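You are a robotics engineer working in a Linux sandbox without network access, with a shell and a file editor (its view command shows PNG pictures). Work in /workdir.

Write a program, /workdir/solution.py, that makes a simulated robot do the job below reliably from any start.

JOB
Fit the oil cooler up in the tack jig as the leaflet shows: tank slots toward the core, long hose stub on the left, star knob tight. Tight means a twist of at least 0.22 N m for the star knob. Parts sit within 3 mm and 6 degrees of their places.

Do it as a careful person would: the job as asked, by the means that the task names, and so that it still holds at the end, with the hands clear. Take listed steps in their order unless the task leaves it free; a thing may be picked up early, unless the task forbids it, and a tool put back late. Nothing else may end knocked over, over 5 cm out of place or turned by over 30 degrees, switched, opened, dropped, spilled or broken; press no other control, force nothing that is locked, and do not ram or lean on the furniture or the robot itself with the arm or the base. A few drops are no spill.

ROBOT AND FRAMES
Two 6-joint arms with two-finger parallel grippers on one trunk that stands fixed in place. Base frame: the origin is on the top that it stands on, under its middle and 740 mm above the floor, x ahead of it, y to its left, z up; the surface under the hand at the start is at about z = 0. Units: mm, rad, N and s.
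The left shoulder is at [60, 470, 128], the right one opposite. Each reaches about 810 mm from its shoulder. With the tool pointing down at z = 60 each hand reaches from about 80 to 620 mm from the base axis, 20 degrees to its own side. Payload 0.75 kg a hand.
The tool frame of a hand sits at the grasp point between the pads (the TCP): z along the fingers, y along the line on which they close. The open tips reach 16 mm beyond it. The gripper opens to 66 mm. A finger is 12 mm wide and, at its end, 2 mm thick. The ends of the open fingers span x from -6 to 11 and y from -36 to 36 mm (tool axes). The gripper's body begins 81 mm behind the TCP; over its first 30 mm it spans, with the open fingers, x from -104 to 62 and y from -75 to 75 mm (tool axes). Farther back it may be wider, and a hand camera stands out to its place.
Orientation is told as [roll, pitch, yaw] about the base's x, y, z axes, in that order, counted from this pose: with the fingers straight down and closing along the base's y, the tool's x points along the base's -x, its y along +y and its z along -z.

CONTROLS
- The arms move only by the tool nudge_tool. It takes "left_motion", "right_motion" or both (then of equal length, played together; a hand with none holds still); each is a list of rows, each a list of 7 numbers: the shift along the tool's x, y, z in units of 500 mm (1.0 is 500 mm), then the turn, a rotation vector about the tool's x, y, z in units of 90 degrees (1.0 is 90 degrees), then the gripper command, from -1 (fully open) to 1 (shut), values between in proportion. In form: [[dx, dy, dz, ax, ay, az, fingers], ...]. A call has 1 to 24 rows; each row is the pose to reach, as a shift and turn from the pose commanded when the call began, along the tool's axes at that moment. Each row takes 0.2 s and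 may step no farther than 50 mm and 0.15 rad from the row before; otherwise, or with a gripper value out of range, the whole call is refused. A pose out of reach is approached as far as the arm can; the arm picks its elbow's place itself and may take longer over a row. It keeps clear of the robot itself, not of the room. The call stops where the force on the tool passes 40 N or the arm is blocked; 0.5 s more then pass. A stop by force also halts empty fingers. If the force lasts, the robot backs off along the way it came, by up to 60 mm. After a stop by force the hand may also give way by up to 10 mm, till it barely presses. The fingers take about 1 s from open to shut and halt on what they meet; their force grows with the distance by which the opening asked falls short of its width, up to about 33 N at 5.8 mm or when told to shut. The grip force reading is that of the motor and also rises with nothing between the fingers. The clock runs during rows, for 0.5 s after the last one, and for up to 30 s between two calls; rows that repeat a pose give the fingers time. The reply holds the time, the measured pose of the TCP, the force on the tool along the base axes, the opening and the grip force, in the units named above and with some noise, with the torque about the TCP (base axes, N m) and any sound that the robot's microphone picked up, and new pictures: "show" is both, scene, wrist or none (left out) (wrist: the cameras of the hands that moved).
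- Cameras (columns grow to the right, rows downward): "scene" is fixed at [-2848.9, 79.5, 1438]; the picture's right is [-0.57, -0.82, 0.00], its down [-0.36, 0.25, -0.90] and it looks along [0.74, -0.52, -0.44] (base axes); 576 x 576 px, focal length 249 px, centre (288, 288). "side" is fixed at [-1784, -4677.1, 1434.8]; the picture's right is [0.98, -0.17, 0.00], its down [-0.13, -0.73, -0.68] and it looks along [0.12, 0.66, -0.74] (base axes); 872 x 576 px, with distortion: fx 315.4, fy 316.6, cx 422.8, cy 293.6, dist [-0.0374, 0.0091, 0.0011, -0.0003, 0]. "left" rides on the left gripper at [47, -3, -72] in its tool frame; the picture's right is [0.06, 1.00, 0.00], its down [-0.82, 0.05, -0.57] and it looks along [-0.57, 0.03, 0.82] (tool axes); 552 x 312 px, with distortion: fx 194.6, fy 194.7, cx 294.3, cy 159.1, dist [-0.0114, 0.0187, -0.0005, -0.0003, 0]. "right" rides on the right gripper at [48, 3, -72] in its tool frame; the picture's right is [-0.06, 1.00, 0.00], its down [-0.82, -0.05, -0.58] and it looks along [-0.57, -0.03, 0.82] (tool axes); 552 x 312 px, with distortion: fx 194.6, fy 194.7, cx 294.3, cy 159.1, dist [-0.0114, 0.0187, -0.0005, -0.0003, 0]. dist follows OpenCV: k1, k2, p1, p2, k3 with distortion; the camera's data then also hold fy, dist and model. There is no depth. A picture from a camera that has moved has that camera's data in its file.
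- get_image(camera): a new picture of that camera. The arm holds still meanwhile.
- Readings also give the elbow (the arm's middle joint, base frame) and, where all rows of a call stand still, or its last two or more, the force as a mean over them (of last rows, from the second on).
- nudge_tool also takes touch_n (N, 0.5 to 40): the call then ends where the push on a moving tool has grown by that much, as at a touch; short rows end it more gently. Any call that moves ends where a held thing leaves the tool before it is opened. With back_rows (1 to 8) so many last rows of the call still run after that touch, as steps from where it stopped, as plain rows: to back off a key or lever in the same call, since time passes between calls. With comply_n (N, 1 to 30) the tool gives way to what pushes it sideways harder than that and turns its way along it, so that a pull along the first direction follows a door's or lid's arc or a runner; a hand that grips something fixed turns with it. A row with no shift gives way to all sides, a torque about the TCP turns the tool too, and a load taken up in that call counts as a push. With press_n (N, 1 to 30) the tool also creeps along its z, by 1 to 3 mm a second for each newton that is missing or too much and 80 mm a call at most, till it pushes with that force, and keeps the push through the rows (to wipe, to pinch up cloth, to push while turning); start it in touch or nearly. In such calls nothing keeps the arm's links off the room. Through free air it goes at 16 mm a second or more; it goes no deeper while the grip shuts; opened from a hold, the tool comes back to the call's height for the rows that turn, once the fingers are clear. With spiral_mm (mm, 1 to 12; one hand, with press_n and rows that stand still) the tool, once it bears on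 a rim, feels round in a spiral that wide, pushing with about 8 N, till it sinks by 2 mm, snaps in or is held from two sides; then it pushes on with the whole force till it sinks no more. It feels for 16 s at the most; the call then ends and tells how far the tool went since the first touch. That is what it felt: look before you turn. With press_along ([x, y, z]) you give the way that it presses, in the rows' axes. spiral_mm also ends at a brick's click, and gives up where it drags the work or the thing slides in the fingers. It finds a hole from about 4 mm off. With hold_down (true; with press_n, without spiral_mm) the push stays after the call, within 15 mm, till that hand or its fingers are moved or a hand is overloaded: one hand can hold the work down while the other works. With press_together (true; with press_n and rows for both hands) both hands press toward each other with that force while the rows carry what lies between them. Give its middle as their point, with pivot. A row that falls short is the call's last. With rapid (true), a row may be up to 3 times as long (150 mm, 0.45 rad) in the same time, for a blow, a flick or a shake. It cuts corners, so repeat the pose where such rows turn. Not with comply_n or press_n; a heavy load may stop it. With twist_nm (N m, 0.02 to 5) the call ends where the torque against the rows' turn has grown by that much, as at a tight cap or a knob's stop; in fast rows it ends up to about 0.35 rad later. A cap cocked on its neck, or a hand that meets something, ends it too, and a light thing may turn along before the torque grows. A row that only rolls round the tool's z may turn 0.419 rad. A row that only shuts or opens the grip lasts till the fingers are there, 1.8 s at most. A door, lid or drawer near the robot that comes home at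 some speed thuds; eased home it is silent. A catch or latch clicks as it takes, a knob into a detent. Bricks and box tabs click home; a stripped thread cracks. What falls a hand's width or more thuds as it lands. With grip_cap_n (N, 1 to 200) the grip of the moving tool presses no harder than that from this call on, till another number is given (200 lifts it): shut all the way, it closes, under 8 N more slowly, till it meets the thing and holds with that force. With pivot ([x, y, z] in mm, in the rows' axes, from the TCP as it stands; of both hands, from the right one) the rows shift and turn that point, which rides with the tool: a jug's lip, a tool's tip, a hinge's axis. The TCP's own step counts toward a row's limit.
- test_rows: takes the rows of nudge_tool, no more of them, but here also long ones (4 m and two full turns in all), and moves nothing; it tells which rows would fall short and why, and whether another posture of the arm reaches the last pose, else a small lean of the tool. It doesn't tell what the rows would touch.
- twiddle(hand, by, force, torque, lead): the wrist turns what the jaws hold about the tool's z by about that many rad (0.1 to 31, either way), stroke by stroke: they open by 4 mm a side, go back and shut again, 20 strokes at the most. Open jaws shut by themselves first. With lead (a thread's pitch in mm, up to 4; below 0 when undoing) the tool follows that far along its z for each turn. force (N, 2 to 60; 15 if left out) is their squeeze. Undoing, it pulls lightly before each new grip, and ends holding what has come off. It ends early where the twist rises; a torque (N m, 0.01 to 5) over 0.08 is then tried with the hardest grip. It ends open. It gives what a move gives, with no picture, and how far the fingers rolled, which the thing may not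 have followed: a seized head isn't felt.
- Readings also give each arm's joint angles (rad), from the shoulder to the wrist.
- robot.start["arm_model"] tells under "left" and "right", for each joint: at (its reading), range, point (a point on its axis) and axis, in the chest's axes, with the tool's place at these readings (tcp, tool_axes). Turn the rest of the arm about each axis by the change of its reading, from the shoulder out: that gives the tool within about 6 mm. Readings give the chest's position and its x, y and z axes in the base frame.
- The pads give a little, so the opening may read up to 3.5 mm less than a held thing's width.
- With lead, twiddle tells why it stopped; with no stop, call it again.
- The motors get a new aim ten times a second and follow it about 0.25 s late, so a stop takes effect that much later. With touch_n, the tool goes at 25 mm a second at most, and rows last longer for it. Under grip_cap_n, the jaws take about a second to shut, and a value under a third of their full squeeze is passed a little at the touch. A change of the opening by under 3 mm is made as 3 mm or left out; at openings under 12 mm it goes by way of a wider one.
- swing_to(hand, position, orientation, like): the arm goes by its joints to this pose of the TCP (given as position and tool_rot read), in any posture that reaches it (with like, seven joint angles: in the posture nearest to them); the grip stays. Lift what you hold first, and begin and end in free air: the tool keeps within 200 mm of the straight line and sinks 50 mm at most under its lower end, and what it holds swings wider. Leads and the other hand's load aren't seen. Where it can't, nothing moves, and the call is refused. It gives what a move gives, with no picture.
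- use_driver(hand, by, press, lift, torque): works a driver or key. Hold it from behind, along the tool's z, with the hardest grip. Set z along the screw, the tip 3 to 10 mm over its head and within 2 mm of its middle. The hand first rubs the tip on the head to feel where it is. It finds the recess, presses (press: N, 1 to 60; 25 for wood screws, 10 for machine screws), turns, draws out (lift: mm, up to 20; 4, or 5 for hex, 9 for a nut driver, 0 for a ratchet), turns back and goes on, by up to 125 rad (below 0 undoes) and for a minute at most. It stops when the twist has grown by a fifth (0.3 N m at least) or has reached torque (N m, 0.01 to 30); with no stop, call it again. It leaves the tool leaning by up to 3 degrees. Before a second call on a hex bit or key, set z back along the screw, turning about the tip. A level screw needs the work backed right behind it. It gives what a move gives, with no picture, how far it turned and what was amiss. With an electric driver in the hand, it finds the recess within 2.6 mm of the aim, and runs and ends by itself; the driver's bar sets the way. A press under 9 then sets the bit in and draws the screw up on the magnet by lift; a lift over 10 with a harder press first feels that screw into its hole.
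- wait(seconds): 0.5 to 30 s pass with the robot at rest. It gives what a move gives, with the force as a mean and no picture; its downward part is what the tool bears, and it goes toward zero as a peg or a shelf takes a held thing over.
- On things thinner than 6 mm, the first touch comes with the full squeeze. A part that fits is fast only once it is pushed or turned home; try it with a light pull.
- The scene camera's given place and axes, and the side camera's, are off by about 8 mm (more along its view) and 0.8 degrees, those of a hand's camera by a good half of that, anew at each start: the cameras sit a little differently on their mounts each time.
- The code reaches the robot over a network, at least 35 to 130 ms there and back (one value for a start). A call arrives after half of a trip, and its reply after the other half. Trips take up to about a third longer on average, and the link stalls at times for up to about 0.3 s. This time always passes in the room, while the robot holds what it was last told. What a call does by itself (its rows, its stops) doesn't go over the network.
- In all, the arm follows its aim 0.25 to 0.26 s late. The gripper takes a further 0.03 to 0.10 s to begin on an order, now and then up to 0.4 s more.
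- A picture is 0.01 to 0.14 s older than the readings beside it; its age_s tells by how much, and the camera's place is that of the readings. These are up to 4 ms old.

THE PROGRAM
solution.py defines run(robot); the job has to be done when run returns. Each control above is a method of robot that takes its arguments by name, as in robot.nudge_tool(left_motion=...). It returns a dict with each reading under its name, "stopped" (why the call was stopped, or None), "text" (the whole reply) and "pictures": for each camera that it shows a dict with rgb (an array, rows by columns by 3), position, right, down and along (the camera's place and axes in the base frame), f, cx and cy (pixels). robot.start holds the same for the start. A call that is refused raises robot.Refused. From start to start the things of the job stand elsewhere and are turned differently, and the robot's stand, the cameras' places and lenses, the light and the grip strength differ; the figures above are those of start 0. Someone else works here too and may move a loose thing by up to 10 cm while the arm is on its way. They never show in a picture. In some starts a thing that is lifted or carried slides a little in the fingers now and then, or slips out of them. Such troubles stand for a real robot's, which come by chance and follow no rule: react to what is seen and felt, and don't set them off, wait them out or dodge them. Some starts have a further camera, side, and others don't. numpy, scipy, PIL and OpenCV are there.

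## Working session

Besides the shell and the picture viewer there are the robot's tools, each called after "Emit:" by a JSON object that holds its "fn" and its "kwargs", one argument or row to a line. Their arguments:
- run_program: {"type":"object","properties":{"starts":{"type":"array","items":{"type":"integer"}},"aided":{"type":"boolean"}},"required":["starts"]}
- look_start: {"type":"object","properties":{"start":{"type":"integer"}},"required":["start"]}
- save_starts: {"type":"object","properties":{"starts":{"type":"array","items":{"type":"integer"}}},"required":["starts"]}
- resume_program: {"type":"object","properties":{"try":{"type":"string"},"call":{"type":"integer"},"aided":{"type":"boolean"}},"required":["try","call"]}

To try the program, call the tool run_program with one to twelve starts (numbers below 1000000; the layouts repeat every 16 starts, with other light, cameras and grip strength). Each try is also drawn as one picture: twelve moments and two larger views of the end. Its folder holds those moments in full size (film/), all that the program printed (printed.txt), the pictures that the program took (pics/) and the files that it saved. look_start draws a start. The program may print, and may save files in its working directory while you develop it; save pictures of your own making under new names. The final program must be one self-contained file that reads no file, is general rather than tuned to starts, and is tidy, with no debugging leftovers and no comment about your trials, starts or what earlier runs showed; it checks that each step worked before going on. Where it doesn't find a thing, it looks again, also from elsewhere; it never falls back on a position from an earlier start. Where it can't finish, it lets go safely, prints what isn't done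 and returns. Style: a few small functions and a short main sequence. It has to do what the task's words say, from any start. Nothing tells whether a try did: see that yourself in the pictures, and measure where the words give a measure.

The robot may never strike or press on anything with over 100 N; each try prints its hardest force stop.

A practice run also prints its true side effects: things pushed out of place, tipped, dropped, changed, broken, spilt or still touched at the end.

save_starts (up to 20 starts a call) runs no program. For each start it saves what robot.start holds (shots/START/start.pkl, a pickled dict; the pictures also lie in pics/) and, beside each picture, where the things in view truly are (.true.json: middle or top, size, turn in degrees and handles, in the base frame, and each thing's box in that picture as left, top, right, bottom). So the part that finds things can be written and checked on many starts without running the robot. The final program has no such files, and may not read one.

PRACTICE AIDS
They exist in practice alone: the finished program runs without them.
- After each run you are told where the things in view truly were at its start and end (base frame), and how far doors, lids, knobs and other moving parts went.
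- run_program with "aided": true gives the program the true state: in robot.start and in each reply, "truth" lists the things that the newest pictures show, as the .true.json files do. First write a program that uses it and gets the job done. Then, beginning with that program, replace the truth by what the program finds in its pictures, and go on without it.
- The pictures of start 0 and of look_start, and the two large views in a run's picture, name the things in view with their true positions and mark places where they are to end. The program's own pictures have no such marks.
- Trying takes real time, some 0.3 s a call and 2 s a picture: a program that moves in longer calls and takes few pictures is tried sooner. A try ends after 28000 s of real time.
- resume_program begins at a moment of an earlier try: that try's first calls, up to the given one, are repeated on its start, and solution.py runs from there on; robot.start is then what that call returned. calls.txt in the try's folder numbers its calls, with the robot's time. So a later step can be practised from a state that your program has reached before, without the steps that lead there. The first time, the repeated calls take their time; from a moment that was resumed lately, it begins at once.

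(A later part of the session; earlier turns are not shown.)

```bash
cd /workdir && wc -l src/*.py && cat src/a_geometry.py && cat src/b_vision.py
```

```text
  214 src/a_geometry.py
  179 src/b_vision.py
  130 src/c_arm.py
  142 src/d_bench.py
   79 src/e_plan.py
  744 total
"""Fits the oil cooler up in its tack jig, guided by the two hand cameras.

Every thing is a wire model that is fitted to the edges in the pictures.  The fingers and the jig calibrate
the cameras and the arms.  Poses are 4 x 4 matrices in the base frame; lengths are in mm, angles in rad.
"""
from collections import namedtuple
from copy import copy
from functools import cached_property
from itertools import product

import cv2
import numpy as np
from numpy.linalg import inv, norm, solve
from scipy.spatial import ConvexHull
from scipy.spatial.transform import Rotation


class Trouble(Exception):
    """A step did not work."""


# ---------------------------------------------------------------- poses

def pose(place=(0, 0, 0), axes=np.eye(3)):
    T = np.eye(4)
    T[:3, :3], T[:3, 3] = axes, place
    return T


def shift(x=0, y=0, z=0):
    return pose((x, y, z))


def turn(axis, angle):
    """The turn about axis 0, 1 or 2."""
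    i, j, T = (axis + 1) % 3, (axis + 2) % 3, np.eye(4)
    T[i, i], T[i, j], T[j, i], T[j, j] = np.cos(angle), -np.sin(angle), np.sin(angle), np.cos(angle)
    return T


def motion(x):
    """The pose for a shift and a rotation vector."""
    return pose(x[:3], cv2.Rodrigues(np.array(x[3:], float))[0])


def offset(A, B):
    """The shift and rotation vector from A to B, in A's axes."""
    D = inv(A) @ B
    return np.r_[D[:3, 3], Rotation.from_matrix(D[:3, :3]).as_rotvec()]


def apply(T, points):
    return points @ T[:3, :3].T + T[:3, 3]


def apart(A, B):
    return norm(A[:2, 3] - B[:2, 3])


DOWN = turn(1, np.pi)


# ---------------------------------------------------------------- models

class Shape:
    """Points on edges (place, direction, normal if it is a round side's outline, weight) and convex solids."""

    def __init__(self, edges=np.zeros((0, 10)), solids=()):
        self.edges, self.solids = edges, list(solids)

    def __add__(self, other):
        return Shape(np.vstack([self.edges, other.edges]), self.solids + other.solids)

    def at(self, T):
        R, e = T[:3, :3], self.edges
        return Shape(np.c_[apply(T, e[:, :3]), e[:, 3:6] @ R.T, e[:, 6:9] @ R.T, e[:, 9]],
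                     [planes @ inv(T) for planes in self.solids])

    @cached_property
    def planes(self):
        return np.vstack(self.solids).astype(np.float32), np.cumsum([0] + [len(s) for s in self.solids[:-1]])

    def gap(self, points):
        """How far the nearest of the points is outside the solids."""
        planes, first = self.planes
        return np.maximum.reduceat(planes[:, :3] @ points.T.astype(np.float32) + planes[:, 3:], first).min()

    def hides(self, eye, points):
        if not self.solids:
            return np.zeros(len(points), bool)
        planes, first = self.planes
        slope = planes[:, :3] @ (points - eye).T.astype(np.float32) + np.float32(1e-9)
        meet = -(planes @ np.float32([*eye, 1]) + np.float32(0.25))[:, None] / slope
        enter = np.maximum.reduceat(meet * (slope < 0), first)
        return (enter < np.minimum.reduceat(np.where(slope > 0, meet, np.float32(1)), first).clip(None, 1)).any(0)


def union(shapes):
    return sum(shapes, Shape())


def line(a, b, weight=1.0, normal=(0, 0, 0)):
    along = np.subtract(b, a)
    count = max(1, round(norm(along) / 2)) if weight else 0
    places = a + np.outer(np.arange(count) + 0.5, along / max(count, 1))
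    return Shape(np.c_[places, np.tile([*along / norm(along), *normal, weight], (count, 1))])


def loop(corners, weight=1.0):
    return union(line(a, b, weight) for a, b in zip(corners, np.roll(corners, -1, 0)))


def rect(x0, x1, y0, y1, z):
    return np.array([[x0, y0, z], [x1, y0, z], [x1, y1, z], [x0, y1, z]], float)


def circle(x, y, z, radius, angles=np.arange(12) * np.pi / 6):
    return np.c_[x + radius * np.cos(angles), y + radius * np.sin(angles), np.full(len(angles), z)]


def ring(x, y, z, radius, weight=1.0, start=0.0, sweep=2 * np.pi):
    count = max(2, round(max(radius / 2, 1.6) * sweep))
    angles = start + (np.arange(count) + 0.5) * sweep / count
    return Shape(np.c_[circle(x, y, z, radius, angles), circle(0, 0, 0, 1, angles + np.pi / 2),
                       np.tile([0, 0, 0, weight], (count, 1))])


def solid(*corners):
    return Shape(solids=[np.unique(ConvexHull(np.vstack(corners)).equations.round(6), axis=0)])


def prism(lower, upper, top=1.0, side=0.0, bottom=0.0):
    sides = union(line(a, b, side) for a, b in zip(lower, upper))
    return loop(upper, top) + sides + loop(lower, bottom) + solid(lower, upper)


def box(x0, x1, y0, y1, z0, z1, *weights):
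    return prism(rect(x0, x1, y0, y1, z0), rect(x0, x1, y0, y1, z1), *weights)


def rod(x, y, z0, z1, radius, weight=1.0):
    sides = union(line((x, y, z0) + radius * n, (x, y, z1) + radius * n, weight, n)
                  for n in circle(0, 0, 0, 1, np.arange(16) * np.pi / 8))
    return sides + solid(circle(x, y, z0, radius), circle(x, y, z1, radius))


def jig_shape():
    """The jig, with its origin on the table under the core's middle, y along the core and x toward the post."""
    shape = box(-45, 90, -155, 155, 0, 11.8, 1, 0, 0.3) + box(60.4, 79.8, -13.7, 13.7, 12, 98, 1, 0.5, 0.3)
    shape += rod(42, 0, 12, 121, 4, 0.4) + ring(42, 0, 122.5, 3) + rod(70, 0, 98, 110, 3) + ring(70, 0, 112.4, 1.6)
    profile = [(20.7, 12), (34.5, 12), (34.5, 38.1), (24.7, 38.1), (20.7, 32.2)]
    for a, b in product((1, -1), repeat=2):
        shape += prism(*(np.array([(a * x, b * y, z) for x, z in profile]) for y in (40.2, 63.9)), 1, 1, 1)
        shape += rod(a * 11, b * 133, 12, 22, 3, 0.5) + ring(a * 11, b * 133, 24.3, 1.6, 0.5)
    return shape


def knob_shape():
    lobe = ring(15, 0, 26.5, 5.8, 1, -1.4, 2.8) + ring(0, 0, 26.5, 16, 1, 0.4, 0.25)
    lobes = union(lobe.at(turn(2, k * np.pi / 3)) for k in range(6))
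    return lobes + ring(0, 0, 27, 4, 2) + rod(0, 0, 14, 26.5, 21, 0) + rod(0, 0, 0, 14, 10, 0)


def finger_shape(opening):
    """The outline of both fingers in the tool's frame."""
    shape = Shape()
    for side in (1, -1):
        def at(x, y, z):
            return x, side * (opening / 2 + y), z
        shape += line(at(8.8, 1.7, 13.7), at(17.5, 21.1, -30)) + line(at(-1.1, -0.2, 13.7), at(-18.9, 4.8, -35))
        shape += line(at(8.8, -0.2, 13.7), at(-1.1, -0.2, 13.7), 3)
    return shape


def hand_points(opening):
    """Points on the outside of the hand, in the tool's frame."""
    def skin(near, far, spacing):
        rims = [np.vstack([np.linspace(a, b, int(np.ptp(far, axis=0).max() / spacing) + 2)
                           for a, b in zip(corners, np.roll(corners, -1, 0))]) for corners in (near, far)]
        return np.vstack(np.linspace(*rims, int((near[0, 2] - far[0, 2]) / spacing) + 2))
    finger = np.vstack([skin(rect(-3, 9, 0, 2.5, TIP), rect(-21, 21, 0, 25, -40), 6),
                        skin(rect(-21, 21, 0, 25, -40), rect(-26, 26, 0, 25, -81), 9)]) + (0, opening / 2, 0)
    body = [(-32, 32, -75, 75, -81, -115), (-104, -32, -28, 28, -92, -140), (32, 62, -20, 20, -62, -110)]
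    return np.vstack([finger, finger * (1, -1, 1)]
                     + [skin(rect(*b[:4], b[4]), rect(*b[:4], b[5]), 12) for b in body])


TIP, PAD = 15.0, 3.5        # the fingertips' middle along the tool's z and x
JIG = jig_shape()
LEAFLET = line((0, -210, 0), (0, 210, 0)) + solid(rect(0, 195, -212, 212, 0), rect(85, 105, -212, 212, 267))
ROBOT = rod(0, 0, 0, 600, 55, 0) + rod(60, 470, 0, 30, 105, 0) + rod(60, -470, 0, 30, 105, 0)
TABLE = box(-200, 900, -900, 900, -50, -3, 0)

# levels: heights of the clearest edges.  turns: how many ways round it fits.  width, grip: between the fingers,
# and the fingertips' x and z on it.  depth: how far it goes down from the first touch to its seat.
Kind = namedtuple("Kind", "name levels turns width grip depth shape")
FOOT = Kind("foot plate", (3.7, 16), 1, 33.4, (-13, 7), 12.3,
            box(-31, 31, -20, 20, 0, 3.7) + ring(21, 11, 3.7, 3.7, 2) + ring(21, -11, 3.7, 3.7, 2)
            + box(-27.7, 1.6, -16.7, 16.7, 3.7, 13.7, 0.3)
            + prism(rect(-27.7, 1.6, -16.7, 16.7, 13.7), rect(-26.3, 0.2, -15.3, 15.3, 16.1)))
CORE = Kind("core", (86,), 2, 40, (0, 72), 26, box(-80, 80, -20, 20, 0, 86, 1, 0.3, 0.3))
TANK = Kind("tank", (76,), 1, 40, (0, 58), 12,
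            box(-18, 18, -20, 20, 0, 76, 1, 0.3, 0.4) + loop(rect(-15.3, 15.3, -17.3, 17.3, 76)))
LID = Kind("lid", (12,), 2, 40, (0, 6), 6,
           box(-18, 18, -20, 20, 6, 12, 1, 0, 0.2) + ring(0, 0, 12, 10.1) + box(-15, 15, -17, 17, 0, 6, 0))
STUB = Kind("long hose stub", (44,), 12, 18.8, (0, 28), 8,
            ring(0, 0, 44, 6) + ring(0, 0, 44, 8.9) + rod(0, 0, 11.3, 43, 9.4, 0.3)
            + ring(0, 0, 11.3, 13) + rod(0, 0, 8, 11.3, 13, 0) + rod(0, 0, 0, 8, 9.4, 0))
BOSS = Kind("short boss", (24,), 12, 26, (0, 12), 8,
            ring(0, 0, 24, 6.1) + ring(0, 0, 24, 12.2) + rod(0, 0, 8, 23.5, 13, 0.2)
            + ring(0, 0, 8, 13, 0.2) + rod(0, 0, 0, 8, 9.4, 0))
STRAP = Kind("strap", (10,), 1, 26, (0, 2.5), 24.5,
             box(-47, 47, -13, 13, 0, 10, 1, 0.3, 0.5) + ring(9, 0, 10, 4.75, 2) + ring(37, 0, 10, 3.75, 2))
KNOB = Kind("star knob", (27,), 6, 38, (0, 13), 14.5, knob_shape())


# ---------------------------------------------------------------- fitting models to pictures

Fit = namedtuple("Fit", "pose quality seen information")


class View:
    """A picture of a hand's camera, with the arm's joint readings and the part that the fingers leave free."""

    def __init__(self, arm, picture):
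        self.arm, self.joints, self.opening = arm, arm.joints, arm.opening
        self.image = picture["rgb"] * np.float32(100 / max(np.median(picture["rgb"][:120]), 40))
        self.focal = np.array([picture["f"], picture["fy"]])
        self.centre = np.array([picture["cx"], picture["cy"]]) - 0.5
        self.distortion = picture["dist"]
        self.update()

    def update(self):
        """Takes the camera's pose and the fingers' place in the picture from the arm's calibration."""
        self.camera = self.arm.true(self.joints) @ self.arm.mount
        self.free = np.ones(self.image.shape[:2], np.uint8)
        outline = np.array([(-1.1, -0.2, 13.7), (8.8, -0.2, 13.7), (8.8, 1.7, 13.7), (18.5, 23, -35), (22, 22, -43)])
        for side in (1, -1):
            corners = np.vstack([(-23, 6, -46), outline]) + (0, self.opening / 2, 0)
            uv = self.project(apply(inv(self.arm.mount), corners * (1, side, 1)))
            uv = np.vstack([uv, uv[-1] + (side * 500, 0), (uv[-1, 0] + side * 500, 999), uv[0] + 5 * (uv[0] - uv[1])])
            cv2.fillPoly(self.free, [uv.round().astype(np.int32)], 0)
        self.free = cv2.erode(self.free, np.ones((7, 7), np.uint8))

    def project(self, points):
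        """Pixels of points that are given in the camera's frame."""
        x, y = (points[..., k] / np.maximum(points[..., 2], 1) for k in (0, 1))
        k1, k2, p1, p2 = self.distortion[:4]
        r = np.minimum(x * x + y * y, 6)
        scale = 1 + k1 * r + k2 * r * r + 2 * p1 * y + 2 * p2 * x
        return np.stack([x * scale + p2 * r, y * scale + p1 * r], -1) * self.focal + self.centre

    def pixels(self, points):
        return self.project(apply(inv(self.camera), points))

    def sample(self, uv, image=None):
        uv = uv.astype(np.float32)
        return cv2.remap(self.image if image is None else image, uv[..., 0], uv[..., 1],
                         cv2.INTER_CUBIC if image is None else cv2.INTER_NEAREST)

    def shows(self, uv):
        u, v = (uv[..., k].clip(0, self.free.shape[1 - k] - 1).round().astype(int) for k in (0, 1))
        return (self.free[v, u] > 0) & (np.minimum(u, v) > 3) & (u < self.free.shape[1] - 4) & (v < len(self.free) - 4)

    @cached_property
    def edge_maps(self):
        """For eight directions, how clearly each pixel lies near an edge with that normal."""
        strength, angle = edge_field(cv2.GaussianBlur(self.image, (0, 0), 0.7))
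        energies = (strength * np.maximum(2 * np.cos(angle - k * np.pi / 4) - 1, 0) for k in range(8))
        return np.array([cv2.GaussianBlur(e / (e + 36) * self.free, (0, 0), 1.4) for e in energies])

    def visible(self, shape, T, others):
        """The shape's visible edge points, with their pixels, their normals in the picture and their weights."""
        to_camera, eye = inv(self.camera) @ T, (inv(T) @ self.camera)[:3, 3]
        edges, sight = shape.edges, shape.edges[:, :3] - eye
        edges = edges[abs((edges[:, 6:9] * sight).sum(1)) < 0.195 * norm(sight, axis=1)]
        inside = apply(to_camera, edges[:, :3])
        edges = edges[self.shows(self.project(inside)) & (inside[:, 2] > 15)]
        edges = edges[~shape.hides(eye, edges[:, :3]) & ~others.hides(self.camera[:3, 3], apply(T, edges[:, :3]))]
        uv = self.project(apply(to_camera, edges[:, :3]))
        along = self.project(apply(to_camera, edges[:, :3] + edges[:, 3:6])) - uv
        length = norm(along, axis=1) + 1e-9
        return edges[:, :3], uv, along[:, ::-1] * (1, -1) / length[:, None], edges[:, 9] * np.minimum(length, 1)

    def match(self, shape, T, others, reach):
        """For each visible point: how its pixel follows the pose, how far off the edge is, and two weights."""
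        points, uv, normal, weight = self.visible(shape, T, others)
        if not len(points):
            return np.zeros((0, 9))
        steps = np.arange(-reach - 1, reach + 1.1, 0.5)
        across = uv[:, None] + steps[:, None] * normal[:, None]
        profile = sum(self.sample(across + k * normal[:, None, ::-1] * (1, -1)) for k in (-1, 0, 1)) / 3
        slope, steps = norm(profile[:, 2:] - profile[:, :-2], axis=2), steps[2:-2]
        a, b, c = slope[:, :-2], slope[:, 1:-1], slope[:, 2:]
        peaks = b * (b >= a) * (b > c)
        best = np.arange(len(b)), (peaks * np.exp(-(steps / reach) ** 2)).argmax(1)
        error = steps[best[1]] + 0.25 * (a - c)[best] / np.minimum((a - 2 * b + c)[best], -1e-6)
        to_camera = inv(self.camera) @ T
        inside = apply(to_camera, points)
        pull = normal * self.focal / inside[:, 2:]
        pull = np.c_[pull, -(pull * inside[:, :2]).sum(1) / inside[:, 2]] @ to_camera[:3, :3]
        clear = peaks[best] ** 2 / (peaks[best] ** 2 + 100)
        return np.c_[pull, np.cross(points, pull), error * (clear > 0), weight * clear, weight]

    def score(self, shape, T, others, changes):
        """How well the shape's edges meet the picture's after each of the changes of its pose."""
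        points, _, normal, weight = self.visible(shape, T, others)
        every = slice(None, None, len(points) // 250 + 1)
        direction = (np.arctan2(normal[every, 1], normal[every, 0]) * 8 / np.pi).round().astype(int) % 8
        moved = (inv(self.camera) @ T @ changes).astype(np.float32)
        uv = self.project(points[every].astype(np.float32) @ moved[:, :3, :3].transpose(0, 2, 1) + moved[:, None, :3, 3])
        u, v = (uv[..., k].clip(0, self.free.shape[1 - k] - 1).round().astype(int) for k in (0, 1))
        return self.edge_maps[direction, v, u] @ weight[every]


def edge_field(image):
    """The energy of the colour gradient and twice its direction."""
    gx, gy = cv2.Sobel(image, -1, 1, 0) / 8, cv2.Sobel(image, -1, 0, 1) / 8
    return cv2.cartToPolar((gx * gx - gy * gy).sum(2), 2 * (gx * gy).sum(2))


def refine(views, shape, T, expected, spread, others=Shape(), reaches=(4, 3, 2, 2)):
    """Moves the shape from T onto the edges; spread tells how far it may be from the expected pose."""
    prior = np.diag(np.array(spread, float) ** -2)
    for reach in reaches:
        rows = np.vstack([view.match(shape, T, others, reach) for view in views])
        slopes, error, step = rows[:, :6], rows[:, 6], np.zeros(6)
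        for _ in range(4):
            weight = rows[:, 7] / (1 + ((error - slopes @ step) / (0.3 * reach)) ** 2) ** 2
            information = slopes.T @ (slopes * weight[:, None])
            step = solve(information + prior, slopes.T @ (weight * error) - prior @ offset(expected, T))
        T = T @ motion(step)
    return Fit(T, weight.sum() / (rows[:, 8].sum() + 3), rows[:, 8].sum(), information)


def locate(views, shape, expected, spread, others=Shape(), tries=1500):
    """The best fit of the shape, searched for within the spread round the expected pose."""
    draws = np.random.default_rng(0).normal(size=(tries, 6)) * spread
    changes = np.tile(np.eye(4), (tries, 1, 1))
    changes[:, :3, :3], changes[:, :3, 3] = Rotation.from_rotvec(draws[:, 3:]).as_matrix(), draws[:, :3]
    best = np.argsort(-sum(view.score(shape, expected, others, changes) for view in views))[:3]
    fits = [refine(views, shape, expected @ change, expected, spread, others) for change in (np.eye(4), *changes[best])]
    return max(fits, key=lambda fit: fit.quality * np.sqrt(fit.seen))


def sight(view, shape, spread, others=Shape()):
    """The camera's true pose, from a shape whose place in the base frame is known."""
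    fit = locate([view], shape.at(inv(view.camera)), view.camera, spread, others, 5000)
    return fit._replace(pose=view.camera @ inv(fit.pose) @ view.camera)


# ---------------------------------------------------------------- searching the table

CELL = 2.0
TABLE_X, TABLE_Y = np.meshgrid(np.arange(-30, 680, CELL), np.arange(-500, 600, CELL), indexing="ij")


def from_above(view, z):
    """The picture as laid on the level plane at height z, and how well it shows each cell."""
    points = np.dstack([TABLE_X, TABLE_Y, np.full_like(TABLE_X, z)]).astype(np.float32)
    uv, rays = view.pixels(points), points - view.camera[:3, 3].astype(np.float32)
    steepness = -rays[..., 2] / norm(rays, axis=2)
    return view.sample(uv), (view.shows(uv) * (steepness - 0.5).clip(0, 0.3)).astype(np.float32)


def edge_plan(views, z):
    """The edges on which the views agree at height z, as two maps: cosine and sine of twice their direction."""
    total, count = 0, 0.1
    for view in views:
        image, weight = from_above(view, z)
        energy, angle = edge_field(image)
        strength = weight * energy / (energy + 25)
        total, count = total + np.dstack([strength * np.cos(angle), strength * np.sin(angle)]), count + weight
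    return cv2.GaussianBlur(total / count[..., None], (0, 0), 0.7)


def candidates(plans, shape, yaws, count):
    """The poses on the table, with their scores, at which the shape's level edges fit the edge plans best."""
    level = abs(shape.edges[:, 5]) < 0.1
    layers = [Shape(shape.edges[level & (abs(shape.edges[:, 2] - z) < 1.2)]) for z in plans]
    half, scores = int(norm(shape.edges[:, :2], axis=1).max() / CELL) + 1, []
    for yaw in yaws:
        score = 0
        for layer, plan in zip(layers, plans.values()):
            edges, kernel = layer.at(turn(2, yaw)).edges, np.zeros((2 * half + 1, 2 * half + 1, 2), np.float32)
            angle, cells = 2 * np.arctan2(-edges[:, 4], edges[:, 3]), (edges[:, :2] / CELL + half).round().astype(int)
            np.add.at(kernel, tuple(cells.T), np.c_[np.cos(angle), np.sin(angle)] * edges[:, 9:])
            score += sum(cv2.filter2D(plan[..., k], -1, kernel[..., k]) for k in (0, 1))
        scores.append(score / np.float32(union(layers).edges[:, 9].sum()))
    best, which = np.max(scores, 0), np.argmax(scores, 0)
    peaks = np.argwhere(best == cv2.dilate(best, np.ones((15, 15))))
    peaks = peaks[np.argsort(-best[tuple(peaks.T)])[:count]]
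    return [(best[i, j], shift(TABLE_X[i, j], TABLE_Y[i, j]) @ turn(2, yaws[which[i, j]])) for i, j in peaks]
```

```bash
cd /workdir && cat src/c_arm.py && cat src/d_bench.py
```

```text
# ---------------------------------------------------------------- the arms

UPPER_ARM, ELBOW_LEAD, FOREARM, HAND = 305.94, np.arctan(0.2), 300.0, 199.7
JOINT_MIN = np.array([-2.6, -1.7, 0.5, -1.6, 0.2, -2.97])
JOINT_MAX = np.array([2.6, 1.15, 3.0, 1.6, 2.12, 2.97])
SLACK = np.array([2, 11, 7, 4, 6, 3]) / 1000        # how far friction holds each joint back
SAG = np.array([0, 17, 8, 0, 0, 0]) / 1000          # how far weight draws it on
FULL_OPENING = 66.0


def forward(shoulder, q):
    return (pose(shoulder) @ turn(2, q[0]) @ turn(1, q[1]) @ shift(60, 0, 300) @ turn(1, q[2] - np.pi / 2)
            @ shift(FOREARM) @ turn(0, q[3]) @ turn(1, q[4]) @ turn(0, q[5]) @ shift(HAND) @ turn(1, np.pi / 2))


def inverse(shoulder, T):
    wrist = T[:3, 3] - HAND * T[:3, 2] - shoulder
    span = min(norm(wrist), UPPER_ARM + FOREARM - 0.01)
    lead = np.arccos((UPPER_ARM ** 2 + span ** 2 - FOREARM ** 2) / (2 * UPPER_ARM * span))
    bend = np.arccos((span ** 2 - UPPER_ARM ** 2 - FOREARM ** 2) / (2 * UPPER_ARM * FOREARM))
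    q = np.arctan2(wrist[1], wrist[0]), np.arctan2(norm(wrist[:2]), wrist[2]) - lead - ELBOW_LEAD, bend + ELBOW_LEAD
    M = (turn(2, q[0]) @ turn(1, q[1] + q[2] - np.pi / 2)).T[:3, :3] @ T[:3, :3] @ turn(1, -np.pi / 2)[:3, :3]
    return np.r_[q, np.arctan2(M[1, 0], -M[2, 0]), np.arccos(M[0, 0].clip(-1, 1)), np.arctan2(M[0, 1], M[0, 2])]


def camera_pose(picture):
    axes = np.c_[picture["right"], picture["down"], picture["along"]]
    return pose(picture["position"], Rotation.from_matrix(axes).as_matrix())


class Arm:
    """One arm.  Its poses are true ones: the readings with the calibrated joint errors added."""

    def __init__(self, robot, side):
        self.robot, self.side = robot, side
        self.sign = 1 if side == "left" else -1
        self.shoulder = np.array([60.0, 470 * self.sign, 128])
        self.errors, self.trim, self.grip = np.zeros(6), -SAG, FULL_OPENING
        self.aim, self.wanted = self.read(robot.start), None
        self.mount = self.given_mount = inv(self.aim) @ camera_pose(robot.start["pictures"][side])

    def read(self, reply):
        axes = Rotation.from_euler("xyz", reply[self.side + "_tool_rot"]).as_matrix()
        reading = pose(reply[self.side + "_position"], axes) @ DOWN
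        self.joints, self.opening = inverse(self.shoulder, reading), reply[self.side + "_grip_width"]
        return reading

    def true(self, joints):
        return forward(self.shoulder, joints + self.errors)

    @property
    def tool(self):
        return self.true(self.joints)

    def solve(self, T):
        return inverse(self.shoulder, T) - self.errors

    def reaches(self, T):
        q = self.solve(T)
        return (q > JOINT_MIN).all() and (q < JOINT_MAX).all()

    def look(self):
        """Takes a picture.  After settle, it also learns how far the joints have fallen short."""
        picture = self.robot.get_image(camera=self.side)["pictures"][self.side]
        self.joints = (self.joints + inverse(self.shoulder, camera_pose(picture) @ inv(self.given_mount))) / 2
        if self.wanted is not None:
            self.trim, self.wanted = self.trim + (self.wanted - self.joints).clip(-0.03, 0.03), None
        return View(self, picture)

    def play(self, path, pace=1.0, **options):
        """Commands these joint angles one after the other.  Returns why the arm stopped short, or None."""
        poses, last, self.wanted = [], inverse(self.shoulder, self.aim), None
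        for q in path:
            course = [forward(self.shoulder, last + (q - last) * k) for k in np.linspace(0, 1, 9)]
            steps = np.array([offset(a, b) for a, b in zip(course, course[1:])])
            count = int(8 * max(norm(steps[:, :3], axis=1).max() / 45, norm(steps[:, 3:], axis=1).max() / 0.14) / pace) + 1
            poses += [forward(self.shoulder, last + (q - last) * (k + 1) / count) for k in range(count)]
            last = q
        for first in range(0, len(poses), 24):
            part = poses[first:first + 24]
            rows = [[*offset(self.aim, T) / np.repeat([500, np.pi / 2], 3), 1 - 2 * self.grip / FULL_OPENING] for T in part]
            reply = self.robot.nudge_tool(**{self.side + "_motion": np.array(rows).tolist()}, **options)
            reading = self.read(reply)
            self.aim = reading if reply["stopped"] else part[-1]
            if reply["stopped"]:
                return reply["stopped"]
        return None

        self.grip = float(np.clip(opening, 0, FULL_OPENING))
        self.play([inverse(self.shoulder, self.aim)] * 5)

    def lead(self, T):
        """How far each joint's command has to be ahead while the tool sinks at T."""
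        return SLACK * np.where(self.solve(T) - self.solve(shift(z=2) @ T) > -2e-4, 1, -1)

    def approach(self, T):
        """The commands that come down on T with every joint's slack taken up the same way."""
        q, lead = self.solve(T) + self.trim, self.lead(T)
        return [q - lead - 0.006 * np.sign(lead)] * 2 + [q + lead] * 3

    def settle(self, T, way=()):
        if self.play([*way, *self.approach(T)]):
            raise Trouble("the %s arm met something on its way" % self.side)
        self.wanted = self.solve(T)

    def stroke(self, start, end, step):
        """The commands for a straight move with the slack taken up downward, step mm at a time."""
        change, count = offset(start, end), int(norm(end[:3, 3] - start[:3, 3]) / step) + 1
        poses = [start @ motion(change * (k + 1) / count) for k in range(count)] + [end]
        return [self.solve(T) + self.trim + self.lead(start) for T in poses]

    def raised(self, T, z):
        """T at height z, drawn in toward the shoulder if it would be out of reach."""
        T = shift(z=z - T[2, 3]) @ T
        wrist = T[:3, 3] - HAND * T[:3, 2] - self.shoulder
        return shift(*wrist[:2] * min(0, np.sqrt(596 ** 2 - wrist[2] ** 2) / norm(wrist[:2]) - 1)) @ T

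    def route(self, goal, obstacles, points):
        """The commands for the lowest way up, across and down to the goal that keeps the points clear."""
        start = self.tool
        for z in np.arange(max(start[2, 3], goal[2, 3]), 345, 15):
            up, down = ([self.solve(self.raised(T, h)) for h in np.linspace(T[2, 3], z, int((z - T[2, 3]) / 30) + 2)]
                        for T in (start, goal))
            across = np.linspace(up[-1], down[-1], int(abs(up[-1] - down[-1]).max() / 0.05) + 2)
            if all(obstacles.gap(apply(self.true(q), points)) > 22 for q in across):
                return [q + self.trim for q in [*up[1:], up[-1], *[down[-1]] * 2, *down[-2:0:-1]]]
        raise Trouble("there is no free way for the %s arm" % self.side)


# ---------------------------------------------------------------- what stands on the bench

SURVEY = [(200, -76, 280, 20, 10), (330, -72, 280, 20, -40), (480, -64, 230, 0, 0), (450, -45, 270, 0, -10),
          (400, -36, 270, 10, -30), (420, -25, 270, 10, 10), (350, -30, 270, 20, 40), (330, -12, 280, 20, -30),
          (180, -12, 280, 20, 0)]


def outlook(arm, radius, bearing, z, tilt, yaw):
    """A tool pose round the arm's shoulder; the angles are in degrees."""
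    return (shift(*arm.shoulder[:2], z) @ turn(2, arm.sign * np.radians(bearing)) @ shift(radius)
            @ turn(2, arm.sign * np.radians(yaw)) @ turn(1, np.radians(tilt)) @ DOWN)


def root_information(fit, floor):
    """The matrix that weighs a pose's difference from a fit, which is trusted no better than floor."""
    covariance = inv(fit.information / 4 + np.diag(np.repeat([1e-4, 10.0], 3))) + np.diag(np.repeat(floor, 3) ** 2)
    return np.linalg.cholesky(inv(covariance)).T


class Part:
    def __init__(self, kind, T):
        self.kind, self.pose = kind, T

    @property
    def shape(self):
        return self.kind.shape.at(self.pose)


class Bench:
    def __init__(self, robot):
        self.arms = [Arm(robot, "left"), Arm(robot, "right")]
        self.jig, self.leaflet, self.loose, self.fitted = None, Shape(), [], []
        self.sightings, self.mounts = [], {}

    def survey(self, arm):
        views = []
        for place in SURVEY:
            arm.play([arm.solve(outlook(arm, *place)) + arm.trim] * 3)
            views.append(arm.look())
        return views

    def find_mount(self, arm, views):
        """Where the camera sits on the hand, from the fingers in the mean of the pictures."""
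        mean = copy(views[0])
        mean.image, mean.camera = np.mean([view.image for view in views], 0), arm.given_mount
        mean.free = np.ones_like(mean.free)
        for spread in ((4, 4, 9), (2, 2, 4)):
            fit = sight(mean, finger_shape(mean.opening), [*spread, 0.005, 0.005, 0.005])
            mean.camera = fit.pose
        print('mount',arm.side,round(fit.quality,2),offset(arm.given_mount,fit.pose))
        arm.mount, self.mounts[arm] = fit.pose, (fit.pose, root_information(fit, (0.15, 0.001)))
        for view in views:
            view.update()

    def find_jig(self, views):
        """The jig's pose as one arm's views have it, with each view's true camera pose for that jig."""
        guesses = candidates({12: cv2.GaussianBlur(edge_plan(views, 12), (0, 0), 2)}, JIG, np.radians(np.arange(0, 360, 4)), 3)
        best = None
        for _, T in guesses:
            near = sorted(views, key=lambda view: -view.visible(JIG, T, Shape())[3].sum())[:4]
            fits = [sight(view, JIG.at(T), np.repeat([8, 0.025], 3)) for view in near]
            worth = sum(fit.seen * fit.quality ** 2 for fit in fits)
            print('  jig?',T[:2,3],round(worth),np.array([f.quality for f in fits]))
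            if best is None or worth > best[0]:
                best = worth, T, zip(near, fits)
        self.jig = best[1]
        for view, fit in best[2]:
            self.note_sighting(view, fit)

    def note_sighting(self, view, fit):
        if fit.quality > 0.38 and fit.seen > 80:
            self.sightings.append((view.arm, view.joints, inv(self.jig) @ fit.pose, root_information(fit, (0.7, 0.002))))

    def calibrate(self):
        """Finds the joints' errors, the cameras' mounts and the jig's place that explain all sightings of the jig."""
        def misfit(x):
            self.jig, priors = shift(*x[:2]) @ turn(2, x[2]), []
            for arm, values in zip(self.arms, x[3:].reshape(2, 12)):
                mount, root = self.mounts[arm]
                arm.errors, arm.mount = values[:6], mount @ motion(values[6:])
                priors += [values[:6] / 0.04, root @ values[6:]]
            return np.array(priors + [root @ offset(self.jig @ camera, arm.true(joints) @ arm.mount)
                                      for arm, joints, camera, root in self.sightings])

        x = np.r_[self.jig[:2, 3], np.arctan2(self.jig[1, 0], self.jig[0, 0]),
                  np.ravel([[arm.errors, offset(self.mounts[arm][0], arm.mount)] for arm in self.arms])]
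        for tolerance in (50, 10, 4, 4):
            error = misfit(x)
            weight = np.repeat(1 / np.hypot(1, norm(error, axis=1) / tolerance), 6)
            slopes = np.array([(misfit(x + step) - error).ravel() / 1e-5 for step in 1e-5 * np.eye(len(x))]).T
            x = x - np.linalg.lstsq(slopes * weight[:, None], error.ravel() * weight, rcond=None)[0]
        r=misfit(x)
        print('cal',self.jig[:2,3],np.degrees(x[2]).round(2),norm(r,axis=1).round(1),[(a.errors*1000).round() for a in self.arms],*[offset(self.mounts[a][0], a.mount)*[1,1,1,1e3,1e3,1e3] for a in self.arms])

    def get_bearings(self):
        for arm in self.arms:
            arm.play([arm.solve(outlook(arm, *SURVEY[-1])) + arm.trim])
        views = []
        for arm in self.arms:
            own = self.survey(arm)
            self.find_mount(arm, own)
            self.find_jig(own)
            views += own
        self.calibrate()
        self.sightings = []
        for view in views:
            view.update()
            self.note_sighting(view, sight(view, JIG.at(self.jig), np.repeat([2, 0.005], 3)))
        self.calibrate()
        for view in views:
            view.update()
        return views

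    @property
    def work(self):
        """The jig with all that is fitted in it."""
        return JIG.at(self.jig) + union(part.shape for part in self.fitted)

    def things(self, but=None):
        return self.work + self.leaflet + ROBOT + union(part.shape for part in self.loose if part is not but)

    def find_leaflet(self, views):
        for score, T in candidates({0: edge_plan(views, 0)}, LEAFLET, np.radians(np.arange(-40, 41, 2)), 1):
            if score > 0.6 and apart(T, self.jig) > 200:
                self.leaflet = LEAFLET.at(T)

    def find_parts(self, views, kinds):
        """Adds the parts of these kinds that the views show on the table, the clearest first."""
        plans, found = {z: edge_plan(views, z) for kind in kinds for z in kind.levels}, []
        for kind in {kind.name: kind for kind in kinds}.values():
            step = 4 / norm(kind.shape.edges[:, :2], axis=1).max()
            yaws = np.arange(0, 2 * np.pi / kind.turns, step if kind.turns < 12 else 1)
            found += [(score, kind, T) for score, T in candidates({z: plans[z] for z in kind.levels}, kind.shape, yaws, 6)]
        wanted = [kind.name for kind in kinds]
        for score, kind, T in sorted(found, key=lambda entry: -entry[0]):
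            middle = apply(T, kind.shape.edges[:, :3] * (0.6, 0.6, 0.5))
            if kind.name in wanted and score > 0.36 and self.things().gap(middle) > 0:
                self.loose.append(Part(kind, refine(views, kind.shape, T, T, (3, 3, 0.01, 1e-4, 1e-4, 0.1)).pose))
                wanted.remove(kind.name)
                print('found',kind.name,round(score,2),T[:2,3])
```

```bash
cd /workdir && cat src/e_plan.py build.py devtail.py x_survey.py dv.py t4.py t5.py
```

```text
# ---------------------------------------------------------------- choosing the hand and the grip

Plan = namedtuple("Plan", "cost arm part spin grip goal")
PLAY = 14.0         # by how much the fingers open wider than the part


def grip_pose(kind, side=0.0, tilt=0.0, along=0.0):
    """The tool's pose in the part's frame.  With no side turn, the camera is toward the part's x."""
    return (shift(kind.grip[0] + along, 0, kind.grip[1]) @ turn(2, np.pi + side) @ turn(1, np.radians(tilt)) @ DOWN
            @ shift(-PAD, 0, -TIP))


def lift_for(kind):
    """How far above its grip the hand has its fingertips well clear of the part."""
    return kind.levels[-1] - kind.grip[1] + 20


def room(arm, T, rise, points, obstacles):
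    """The hand's least gap to the obstacles on its way down to T; below zero if it cannot get there."""
    poses = [shift(z=z) @ T for z in np.linspace(0, rise, 3)]
    return min(obstacles.gap(apply(P, points)) for P in poses) if all(map(arm.reaches, poses)) else -1


def seat_grips(bench, kind, seat):
    """The hands and grips with which a part of this kind can be set on the seat, each with its cost."""
    obstacles, points, found = bench.things(), hand_points(kind.width + 6), []
    for arm, tilt, along in product(bench.arms, (0, -12, 12), (24, -24) if kind is CORE else (0,)):
        grip = grip_pose(kind, 0, tilt, along)
        if room(arm, seat @ grip, kind.depth + 20, points, obstacles) > 1.5:
            found.append((abs(tilt) + norm(seat[:2, 3] - arm.shoulder[:2]) / 30, arm, grip))
    return found


def pick_cost(arm, part, T, obstacles):
    gap = room(arm, T, lift_for(part.kind), hand_points(part.kind.width + PLAY), obstacles)
    return 30 / gap if gap > 3 else np.inf


def direct_plans(part, seat, grips, obstacles):
    obstacles += TABLE
    for (cost, arm, grip), k in product(grips, range(part.kind.turns)):
        spin = turn(2, 2 * np.pi * k / part.kind.turns)
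        T = part.pose @ spin @ grip
        cost += pick_cost(arm, part, T, obstacles) + 2 * abs(arm.solve(T)[5]) + apart(part.pose, seat) / 30
        if cost < np.inf:
            yield Plan(cost, arm, part, spin, grip, seat)


def relay_plans(bench, part, seat, grips):
    """Ways to set the part down on a free spot from which it can be taken straight to the seat."""
    kind, picks, obstacles = part.kind, [], bench.things(part)
    sides = max(kind.turns, 2 if kind is CORE or kind is STRAP else 4)
    for arm, k, tilt in product(bench.arms, range(sides), (0, -15, 15, -28, 28, -40, 40)):
        grip = grip_pose(kind, 2 * np.pi * k / sides, tilt)
        cost = pick_cost(arm, part, part.pose @ grip, obstacles + TABLE) + abs(tilt) / 2
        picks += [(cost, arm, grip)] if cost < np.inf else []
    spots = [bench.jig @ shift(x, y) for x in (-130, -95, 140, 175, 210) for y in np.arange(-240, 241, 40)]
    for cost, arm, grip in sorted(picks, key=lambda pick: pick[0]):
        for spot, k in product(sorted(spots, key=lambda spot: apart(spot, part.pose) + apart(spot, seat)), range(8)):
            moved = Part(kind, spot @ turn(2, k * np.pi / 4))
            if (arm.reaches(shift(z=70) @ moved.pose @ grip) and abs(arm.solve(moved.pose @ grip)[5]) < 2.5
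                    and obstacles.gap(moved.shape.edges[:, :3]) > 25
                    and pick_cost(arm, moved, moved.pose @ grip, obstacles + TABLE) < np.inf):
                upright = [(cost, hand, G) for cost, hand, G in grips if G[2, 2] < -0.99 and hand.reaches(shift(z=90) @ spot @ DOWN)]
                if any(direct_plans(moved, seat, upright, obstacles)):
                    yield Plan(cost, arm, part, np.eye(4), grip, moved.pose)
                    return


def choose(bench, kind, seat):
    """The cheapest way to bring a part of this kind to the seat, or else nearer to it."""
    grips, parts = seat_grips(bench, kind, seat), [part for part in bench.loose if part.kind is kind]
    plans = ([plan for part in parts for plan in direct_plans(part, seat, grips, bench.things(part))]
             or [plan for part in parts for plan in relay_plans(bench, part, seat, grips)])
    if not plans:
        raise Trouble("no hand can take the " + kind.name)
    return min(plans, key=lambda plan: plan.cost)
import glob,sys
src=''.join(open(f).read() for f in sorted(glob.glob('/workdir/src/*.py')))
open('/workdir/prog.py','w').write(src)
if len(sys.argv)>1:
    if sys.argv[1]=='final': open('/workdir/solution.py','w').write(src)
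    else: open('/workdir/solution.py','w').write(src+'\n\n'+open('/workdir/devtail.py').read()+open(sys.argv[1]).read())
import pickle,time,traceback
np.set_printoptions(suppress=True,linewidth=200,precision=2)
LOG=[]
class Spy:
    def __init__(s,r): s.r=r;s.start=r.start;s.Refused=r.Refused;LOG.append(('start',{},s.slim(r.start)))
    def slim(s,o): return {k:({c:p for c,p in v.items() if c in('left','right')} if k=='pictures' and v else v) for k,v in o.items()}
    def __getattr__(s,n):
        f=getattr(s.r,n)
        def g(**k):
            o=f(**k);LOG.append((n,k,s.slim(o)))
            extra=[l for l in o['text'].split('\n') if l and not l.startswith(('t:','left_','right_','chest','left joints','right joints','head pan'))]
            if (extra and n!='get_image') or o['stopped']: print('   [%d %s]'%(len(LOG)-1,n),o['stopped'],extra)
            return o
        return g
def dev(f):
    def run(robot):
        try: f(Spy(robot))
        except Exception: traceback.print_exc(file=__import__('sys').stdout)
        finally: pickle.dump(LOG,open('log.pkl','wb'))
    return run
def polar(arm,radius,azimuth,z,tilt=0,yaw=0):
    return pose(arm.shoulder*(1,1,0))@turn(2,arm.sign*np.radians(azimuth))@shift(radius,0,z)@turn(2,arm.sign*np.radians(yaw))@turn(1,np.radians(tilt))@DOWN
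SURVEY=[(200,-76,280,20,10),(330,-72,280,20,-40),(480,-64,230,0,0),(450,-45,270,0,-10),(400,-36,270,10,-30),(420,-25,270,10,10),(350,-30,270,20,40),(330,-12,280,20,-30),(180,-12,280,20,0)]
@dev
def run(robot):
    A=[Arm(robot,'left'),Arm(robot,'right')]
    for a in A: a.play([a.solve(polar(a,*SURVEY[-1]))+a.trim])
    for a in A:
        for s in SURVEY:
            q=a.solve(polar(a,*s))+a.trim
            a.play([q,q,q]);a.look()
import sys;sys.path.insert(0,'/workdir')
from prog import *
import pickle,time,json,glob
from mont import mont
np.set_printoptions(suppress=True,linewidth=200,precision=2)
class R:pass
def drawn(view,items,sc=2,box=None,mask=True):
    im=view.image.clip(0,255).astype(np.uint8)[...,::-1].copy()
    if mask: im[view.free==0]=im[view.free==0]//2+np.uint8([50,0,0])
    im=cv2.resize(im,None,fx=sc,fy=sc,interpolation=cv2.INTER_CUBIC)
    for k,it in enumerate(items):
        _,uv,_,_=view.visible(it[0],it[1],it[2] if len(it)>2 else Shape())
        for u in (uv+.5)*sc-.5: cv2.circle(im,(int(u[0]*16),int(u[1]*16)),12,[(0,255,0),(255,0,255),(255,255,0),(0,255,255)][k%4],-1,cv2.LINE_8,4)
    if box is not None: im=im[int(box[2]*sc):int(box[3]*sc),int(box[0]*sc):int(box[1]*sc)]
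    return im
NAMES={'small core':'core','hold-down strap':'strap','foot plate':'foot plate','slotted tank':'tank','tank lid':'lid','long hose stub':'hose stub','short threaded boss':'boss','star knob':'star knob'}
def things(s):
    D={}
    for ss in (s%16,):
      for f in glob.glob(f'/workdir/shots/{ss}/pics/*.true.json'):
        for t in json.load(open(f))['things']: D[(t['name'],*t['centre'])]=t
    return list(D.values())
def truth(s):
    return [(NAMES[t['name']],shift(*t['centre'][:2])@turn(2,np.radians(t['yaw']+90*(t['name']=='hold-down strap')))) for t in things(s) if t['name'] in NAMES]
def load(run): return pickle.load(open(glob.glob(f'/workdir/runs/{run}*/log.pkl')[-1],'rb'))
class Replay:
    def __init__(s,run): s.log=load(run);s.start=s.log[0][2];s.i=0;s.Refused=Exception
    def __getattr__(s,n):
        def f(**k):
            s.i+=1
            if s.i>=len(s.log) or s.log[s.i][0]!=n: raise EOFError(s.i)
            return s.log[s.i][2]
        return f
def logged_truth(log):
    D={}
    for n,k,o in log:
        t=o.get('truth') or []
        for t in (t['things'] if isinstance(t,dict) else t):
            if t['name'] in NAMES: D[(t['name'],*t['centre'])]=t
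    return [(NAMES[t['name']],shift(*t['centre'][:2])@turn(2,np.radians(t['yaw']+90*(t['name']=='hold-down strap')))) for t in D.values()]
from dv import *
LEAFLET=line((0,-210,0),(0,210,0))
def stripes(v,T,side,others):
    y,z=np.meshgrid(np.arange(-9,10,3.),np.arange(7,70,1.5))
    P=apply(T,np.dstack([0*y+18.3*side,y,z]).reshape(-1,3));eye=(inv(T)@v.camera)[:3,3]-(18*side,0,38)
    uv=v.pixels(P)
    if eye[0]*side<.2*norm(eye) or not v.shows(uv).all() or others.hides(v.camera[:3,3],P).any():return None
    pr=np.log(v.sample(uv[None])[0].mean(1).reshape(y.shape).mean(1)+10);z=z[:,0]
    r=pr-np.polyval(np.polyfit(z,pr,1),z)
    m=(z>15)&(z<61);w=abs((np.exp(2j*np.pi*z[m]/12)*(pr[m]-pr[m].mean())).mean())*2
    return '%d:%.2f,%.2f'%(norm(uv[0]-uv[-7]),r.std(),w)
for run in sys.argv[1:]:
    b,V,Tr=pickle.load(open(f'tmp/{run}.pkl','rb'));print('==',run)
    k='foot plate';span=360
    C=candidates({z:edge_plan(V,z) for z in(3.7,16)},SHAPES[k],np.radians(np.arange(0,span,6)),5);out=[]
    for s,T in C:
        d,kk,TT=min(((apart(T,X),n,X) for n,X in Tr),key=lambda a:a[0])
        out.append('%.2f %s'%(s,'OK %.0f %.0f'%(d,np.degrees(offset(T,TT)[5])) if kk==k and d<8 else kk[:4] if d<40 else T[:2,3]))
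    print(' | '.join(out))
    print([(round(float(s),2),T[:2,3].tolist(),round(np.degrees(np.arctan2(T[1,0],T[0,0])))) for s,T in candidates({0:edge_plan(V,0)},LEAFLET,np.radians(np.arange(-30,31,1)),4)],[(t['centre'],t['yaw']) for t in things(int(run.split('start')[1])) if t['name']=='leaflet'])
    for k,T in Tr:
        if k!='tank':continue
        T=locate(V,SHAPES[k],T,[3,3,.1,.001,.001,.01]).pose
        O=union(SHAPES[kk].at(X) for kk,X in Tr if apart(X,T)>10)+JIG.at(b.jig)
        for side in(-1,1): print('  slot' if side<0 else '  plain',*[x for x in [stripes(v,T,side,O) for v in V] if x])
from dv import *
KINDS={'core':CORE,'strap':STRAP,'foot plate':FOOT,'tank':TANK,'lid':LID,'hose stub':STUB,'boss':BOSS,'star knob':KNOB}
def S(x,y,z,a): return shift(x,y,z)@turn(2,np.radians(a))
STEPS=[(FOOT,S(0,112,12,90)),(FOOT,S(0,-112,12,-90)),(CORE,S(0,0,12,90)),(TANK,S(0,99,16,90)),(TANK,S(0,-99,16,-90)),(LID,S(0,99,86,90)),(LID,S(0,-99,86,-90)),(STUB,S(0,99,90,90)),(BOSS,S(0,-99,90,-90)),(STRAP,S(33,0,98,0)),(KNOB,S(42,0,108,90))]
EXTRA={3:[('lid',170,250,0)]}
for s in map(int,sys.argv[1:]):
    r=R();r.start=pickle.load(open(f'shots/{s}/start.pkl','rb'));b=Bench(r);T=things(s)
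    j=[t for t in T if t['name']=='tack jig'];b.jig=shift(j[0]['centre'][0]-22.5,j[0]['centre'][1])
    for t in T:
        if t['name']=='leaflet': b.leaflet=LEAFLET.at(shift(*t['centre'][:2])@turn(2,np.radians(t['yaw']+90))@shift(-93))
    b.loose=[Part(KINDS[k],X) for k,X in truth(s)];out=[];t0=time.time()
    for kind,seat in STEPS:
        seat=b.jig@seat;o=kind.name.split()[-1][:4] if kind is not FOOT else 'foot'
        if any(p.kind is kind for p in b.loose):
          for i in range(3):
            try:p=choose(b,kind,seat)
            except Trouble as e: o+=' FAIL(%d)'%len(seat_grips(b,kind,seat));break
            tilt=np.degrees(np.arcsin(-p.grip[2,0]));o+=':'+p.arm.side[0]+('%+d'%round(tilt) if abs(tilt)>1 else '')
            if p.goal is seat: b.loose.remove(p.part);break
            p.part.pose=p.goal;o+='(%d,%d)'%tuple(p.goal[:2,3])
        else:o+=' n/a'
        b.fitted.append(Part(kind,seat));out.append(o)
    print(s,*out,'%.0fs'%(time.time()-t0))
```

```bash
cd /workdir && ls . runs start0/pics && cat runs/010_start5/printed.txt | head -40; ls runs/010_start5 runs/010_start5/film | head -50
```

```text
.:
__pycache__
ba.py
build.py
devtail.py
dv.py
kin.py
mont.py
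old
pics
prog.py
runs
shapes.py
shots
show.py
solution.py
src
start0
t1.py
t2.py
t3.py
t4.py
t5.py
tmp
vis.py
x_survey.py

runs:
002_start1
003_start0
004_start0
004_start3
005_start3
006_start3
007_start3
009_start15
010_start17
010_start22
010_start5
010_start8
010_start9

start0/pics:
000_left.json
000_left.png
000_right.json
000_right.png
000_scene.json
000_scene.png
000_side.json
000_side.png
runs/010_start5:
calls.txt
film
film.png
log.pkl
pics
printed.txt
solution.py

runs/010_start5/film:
00_0s.png
01_7s.png
02_7s.png
03_12s.png
04_18s.png
05_24s.png
06_24s.png
07_29s.png
08_35s.png
09_42s.png
10_42s.png
11_45s.png
```

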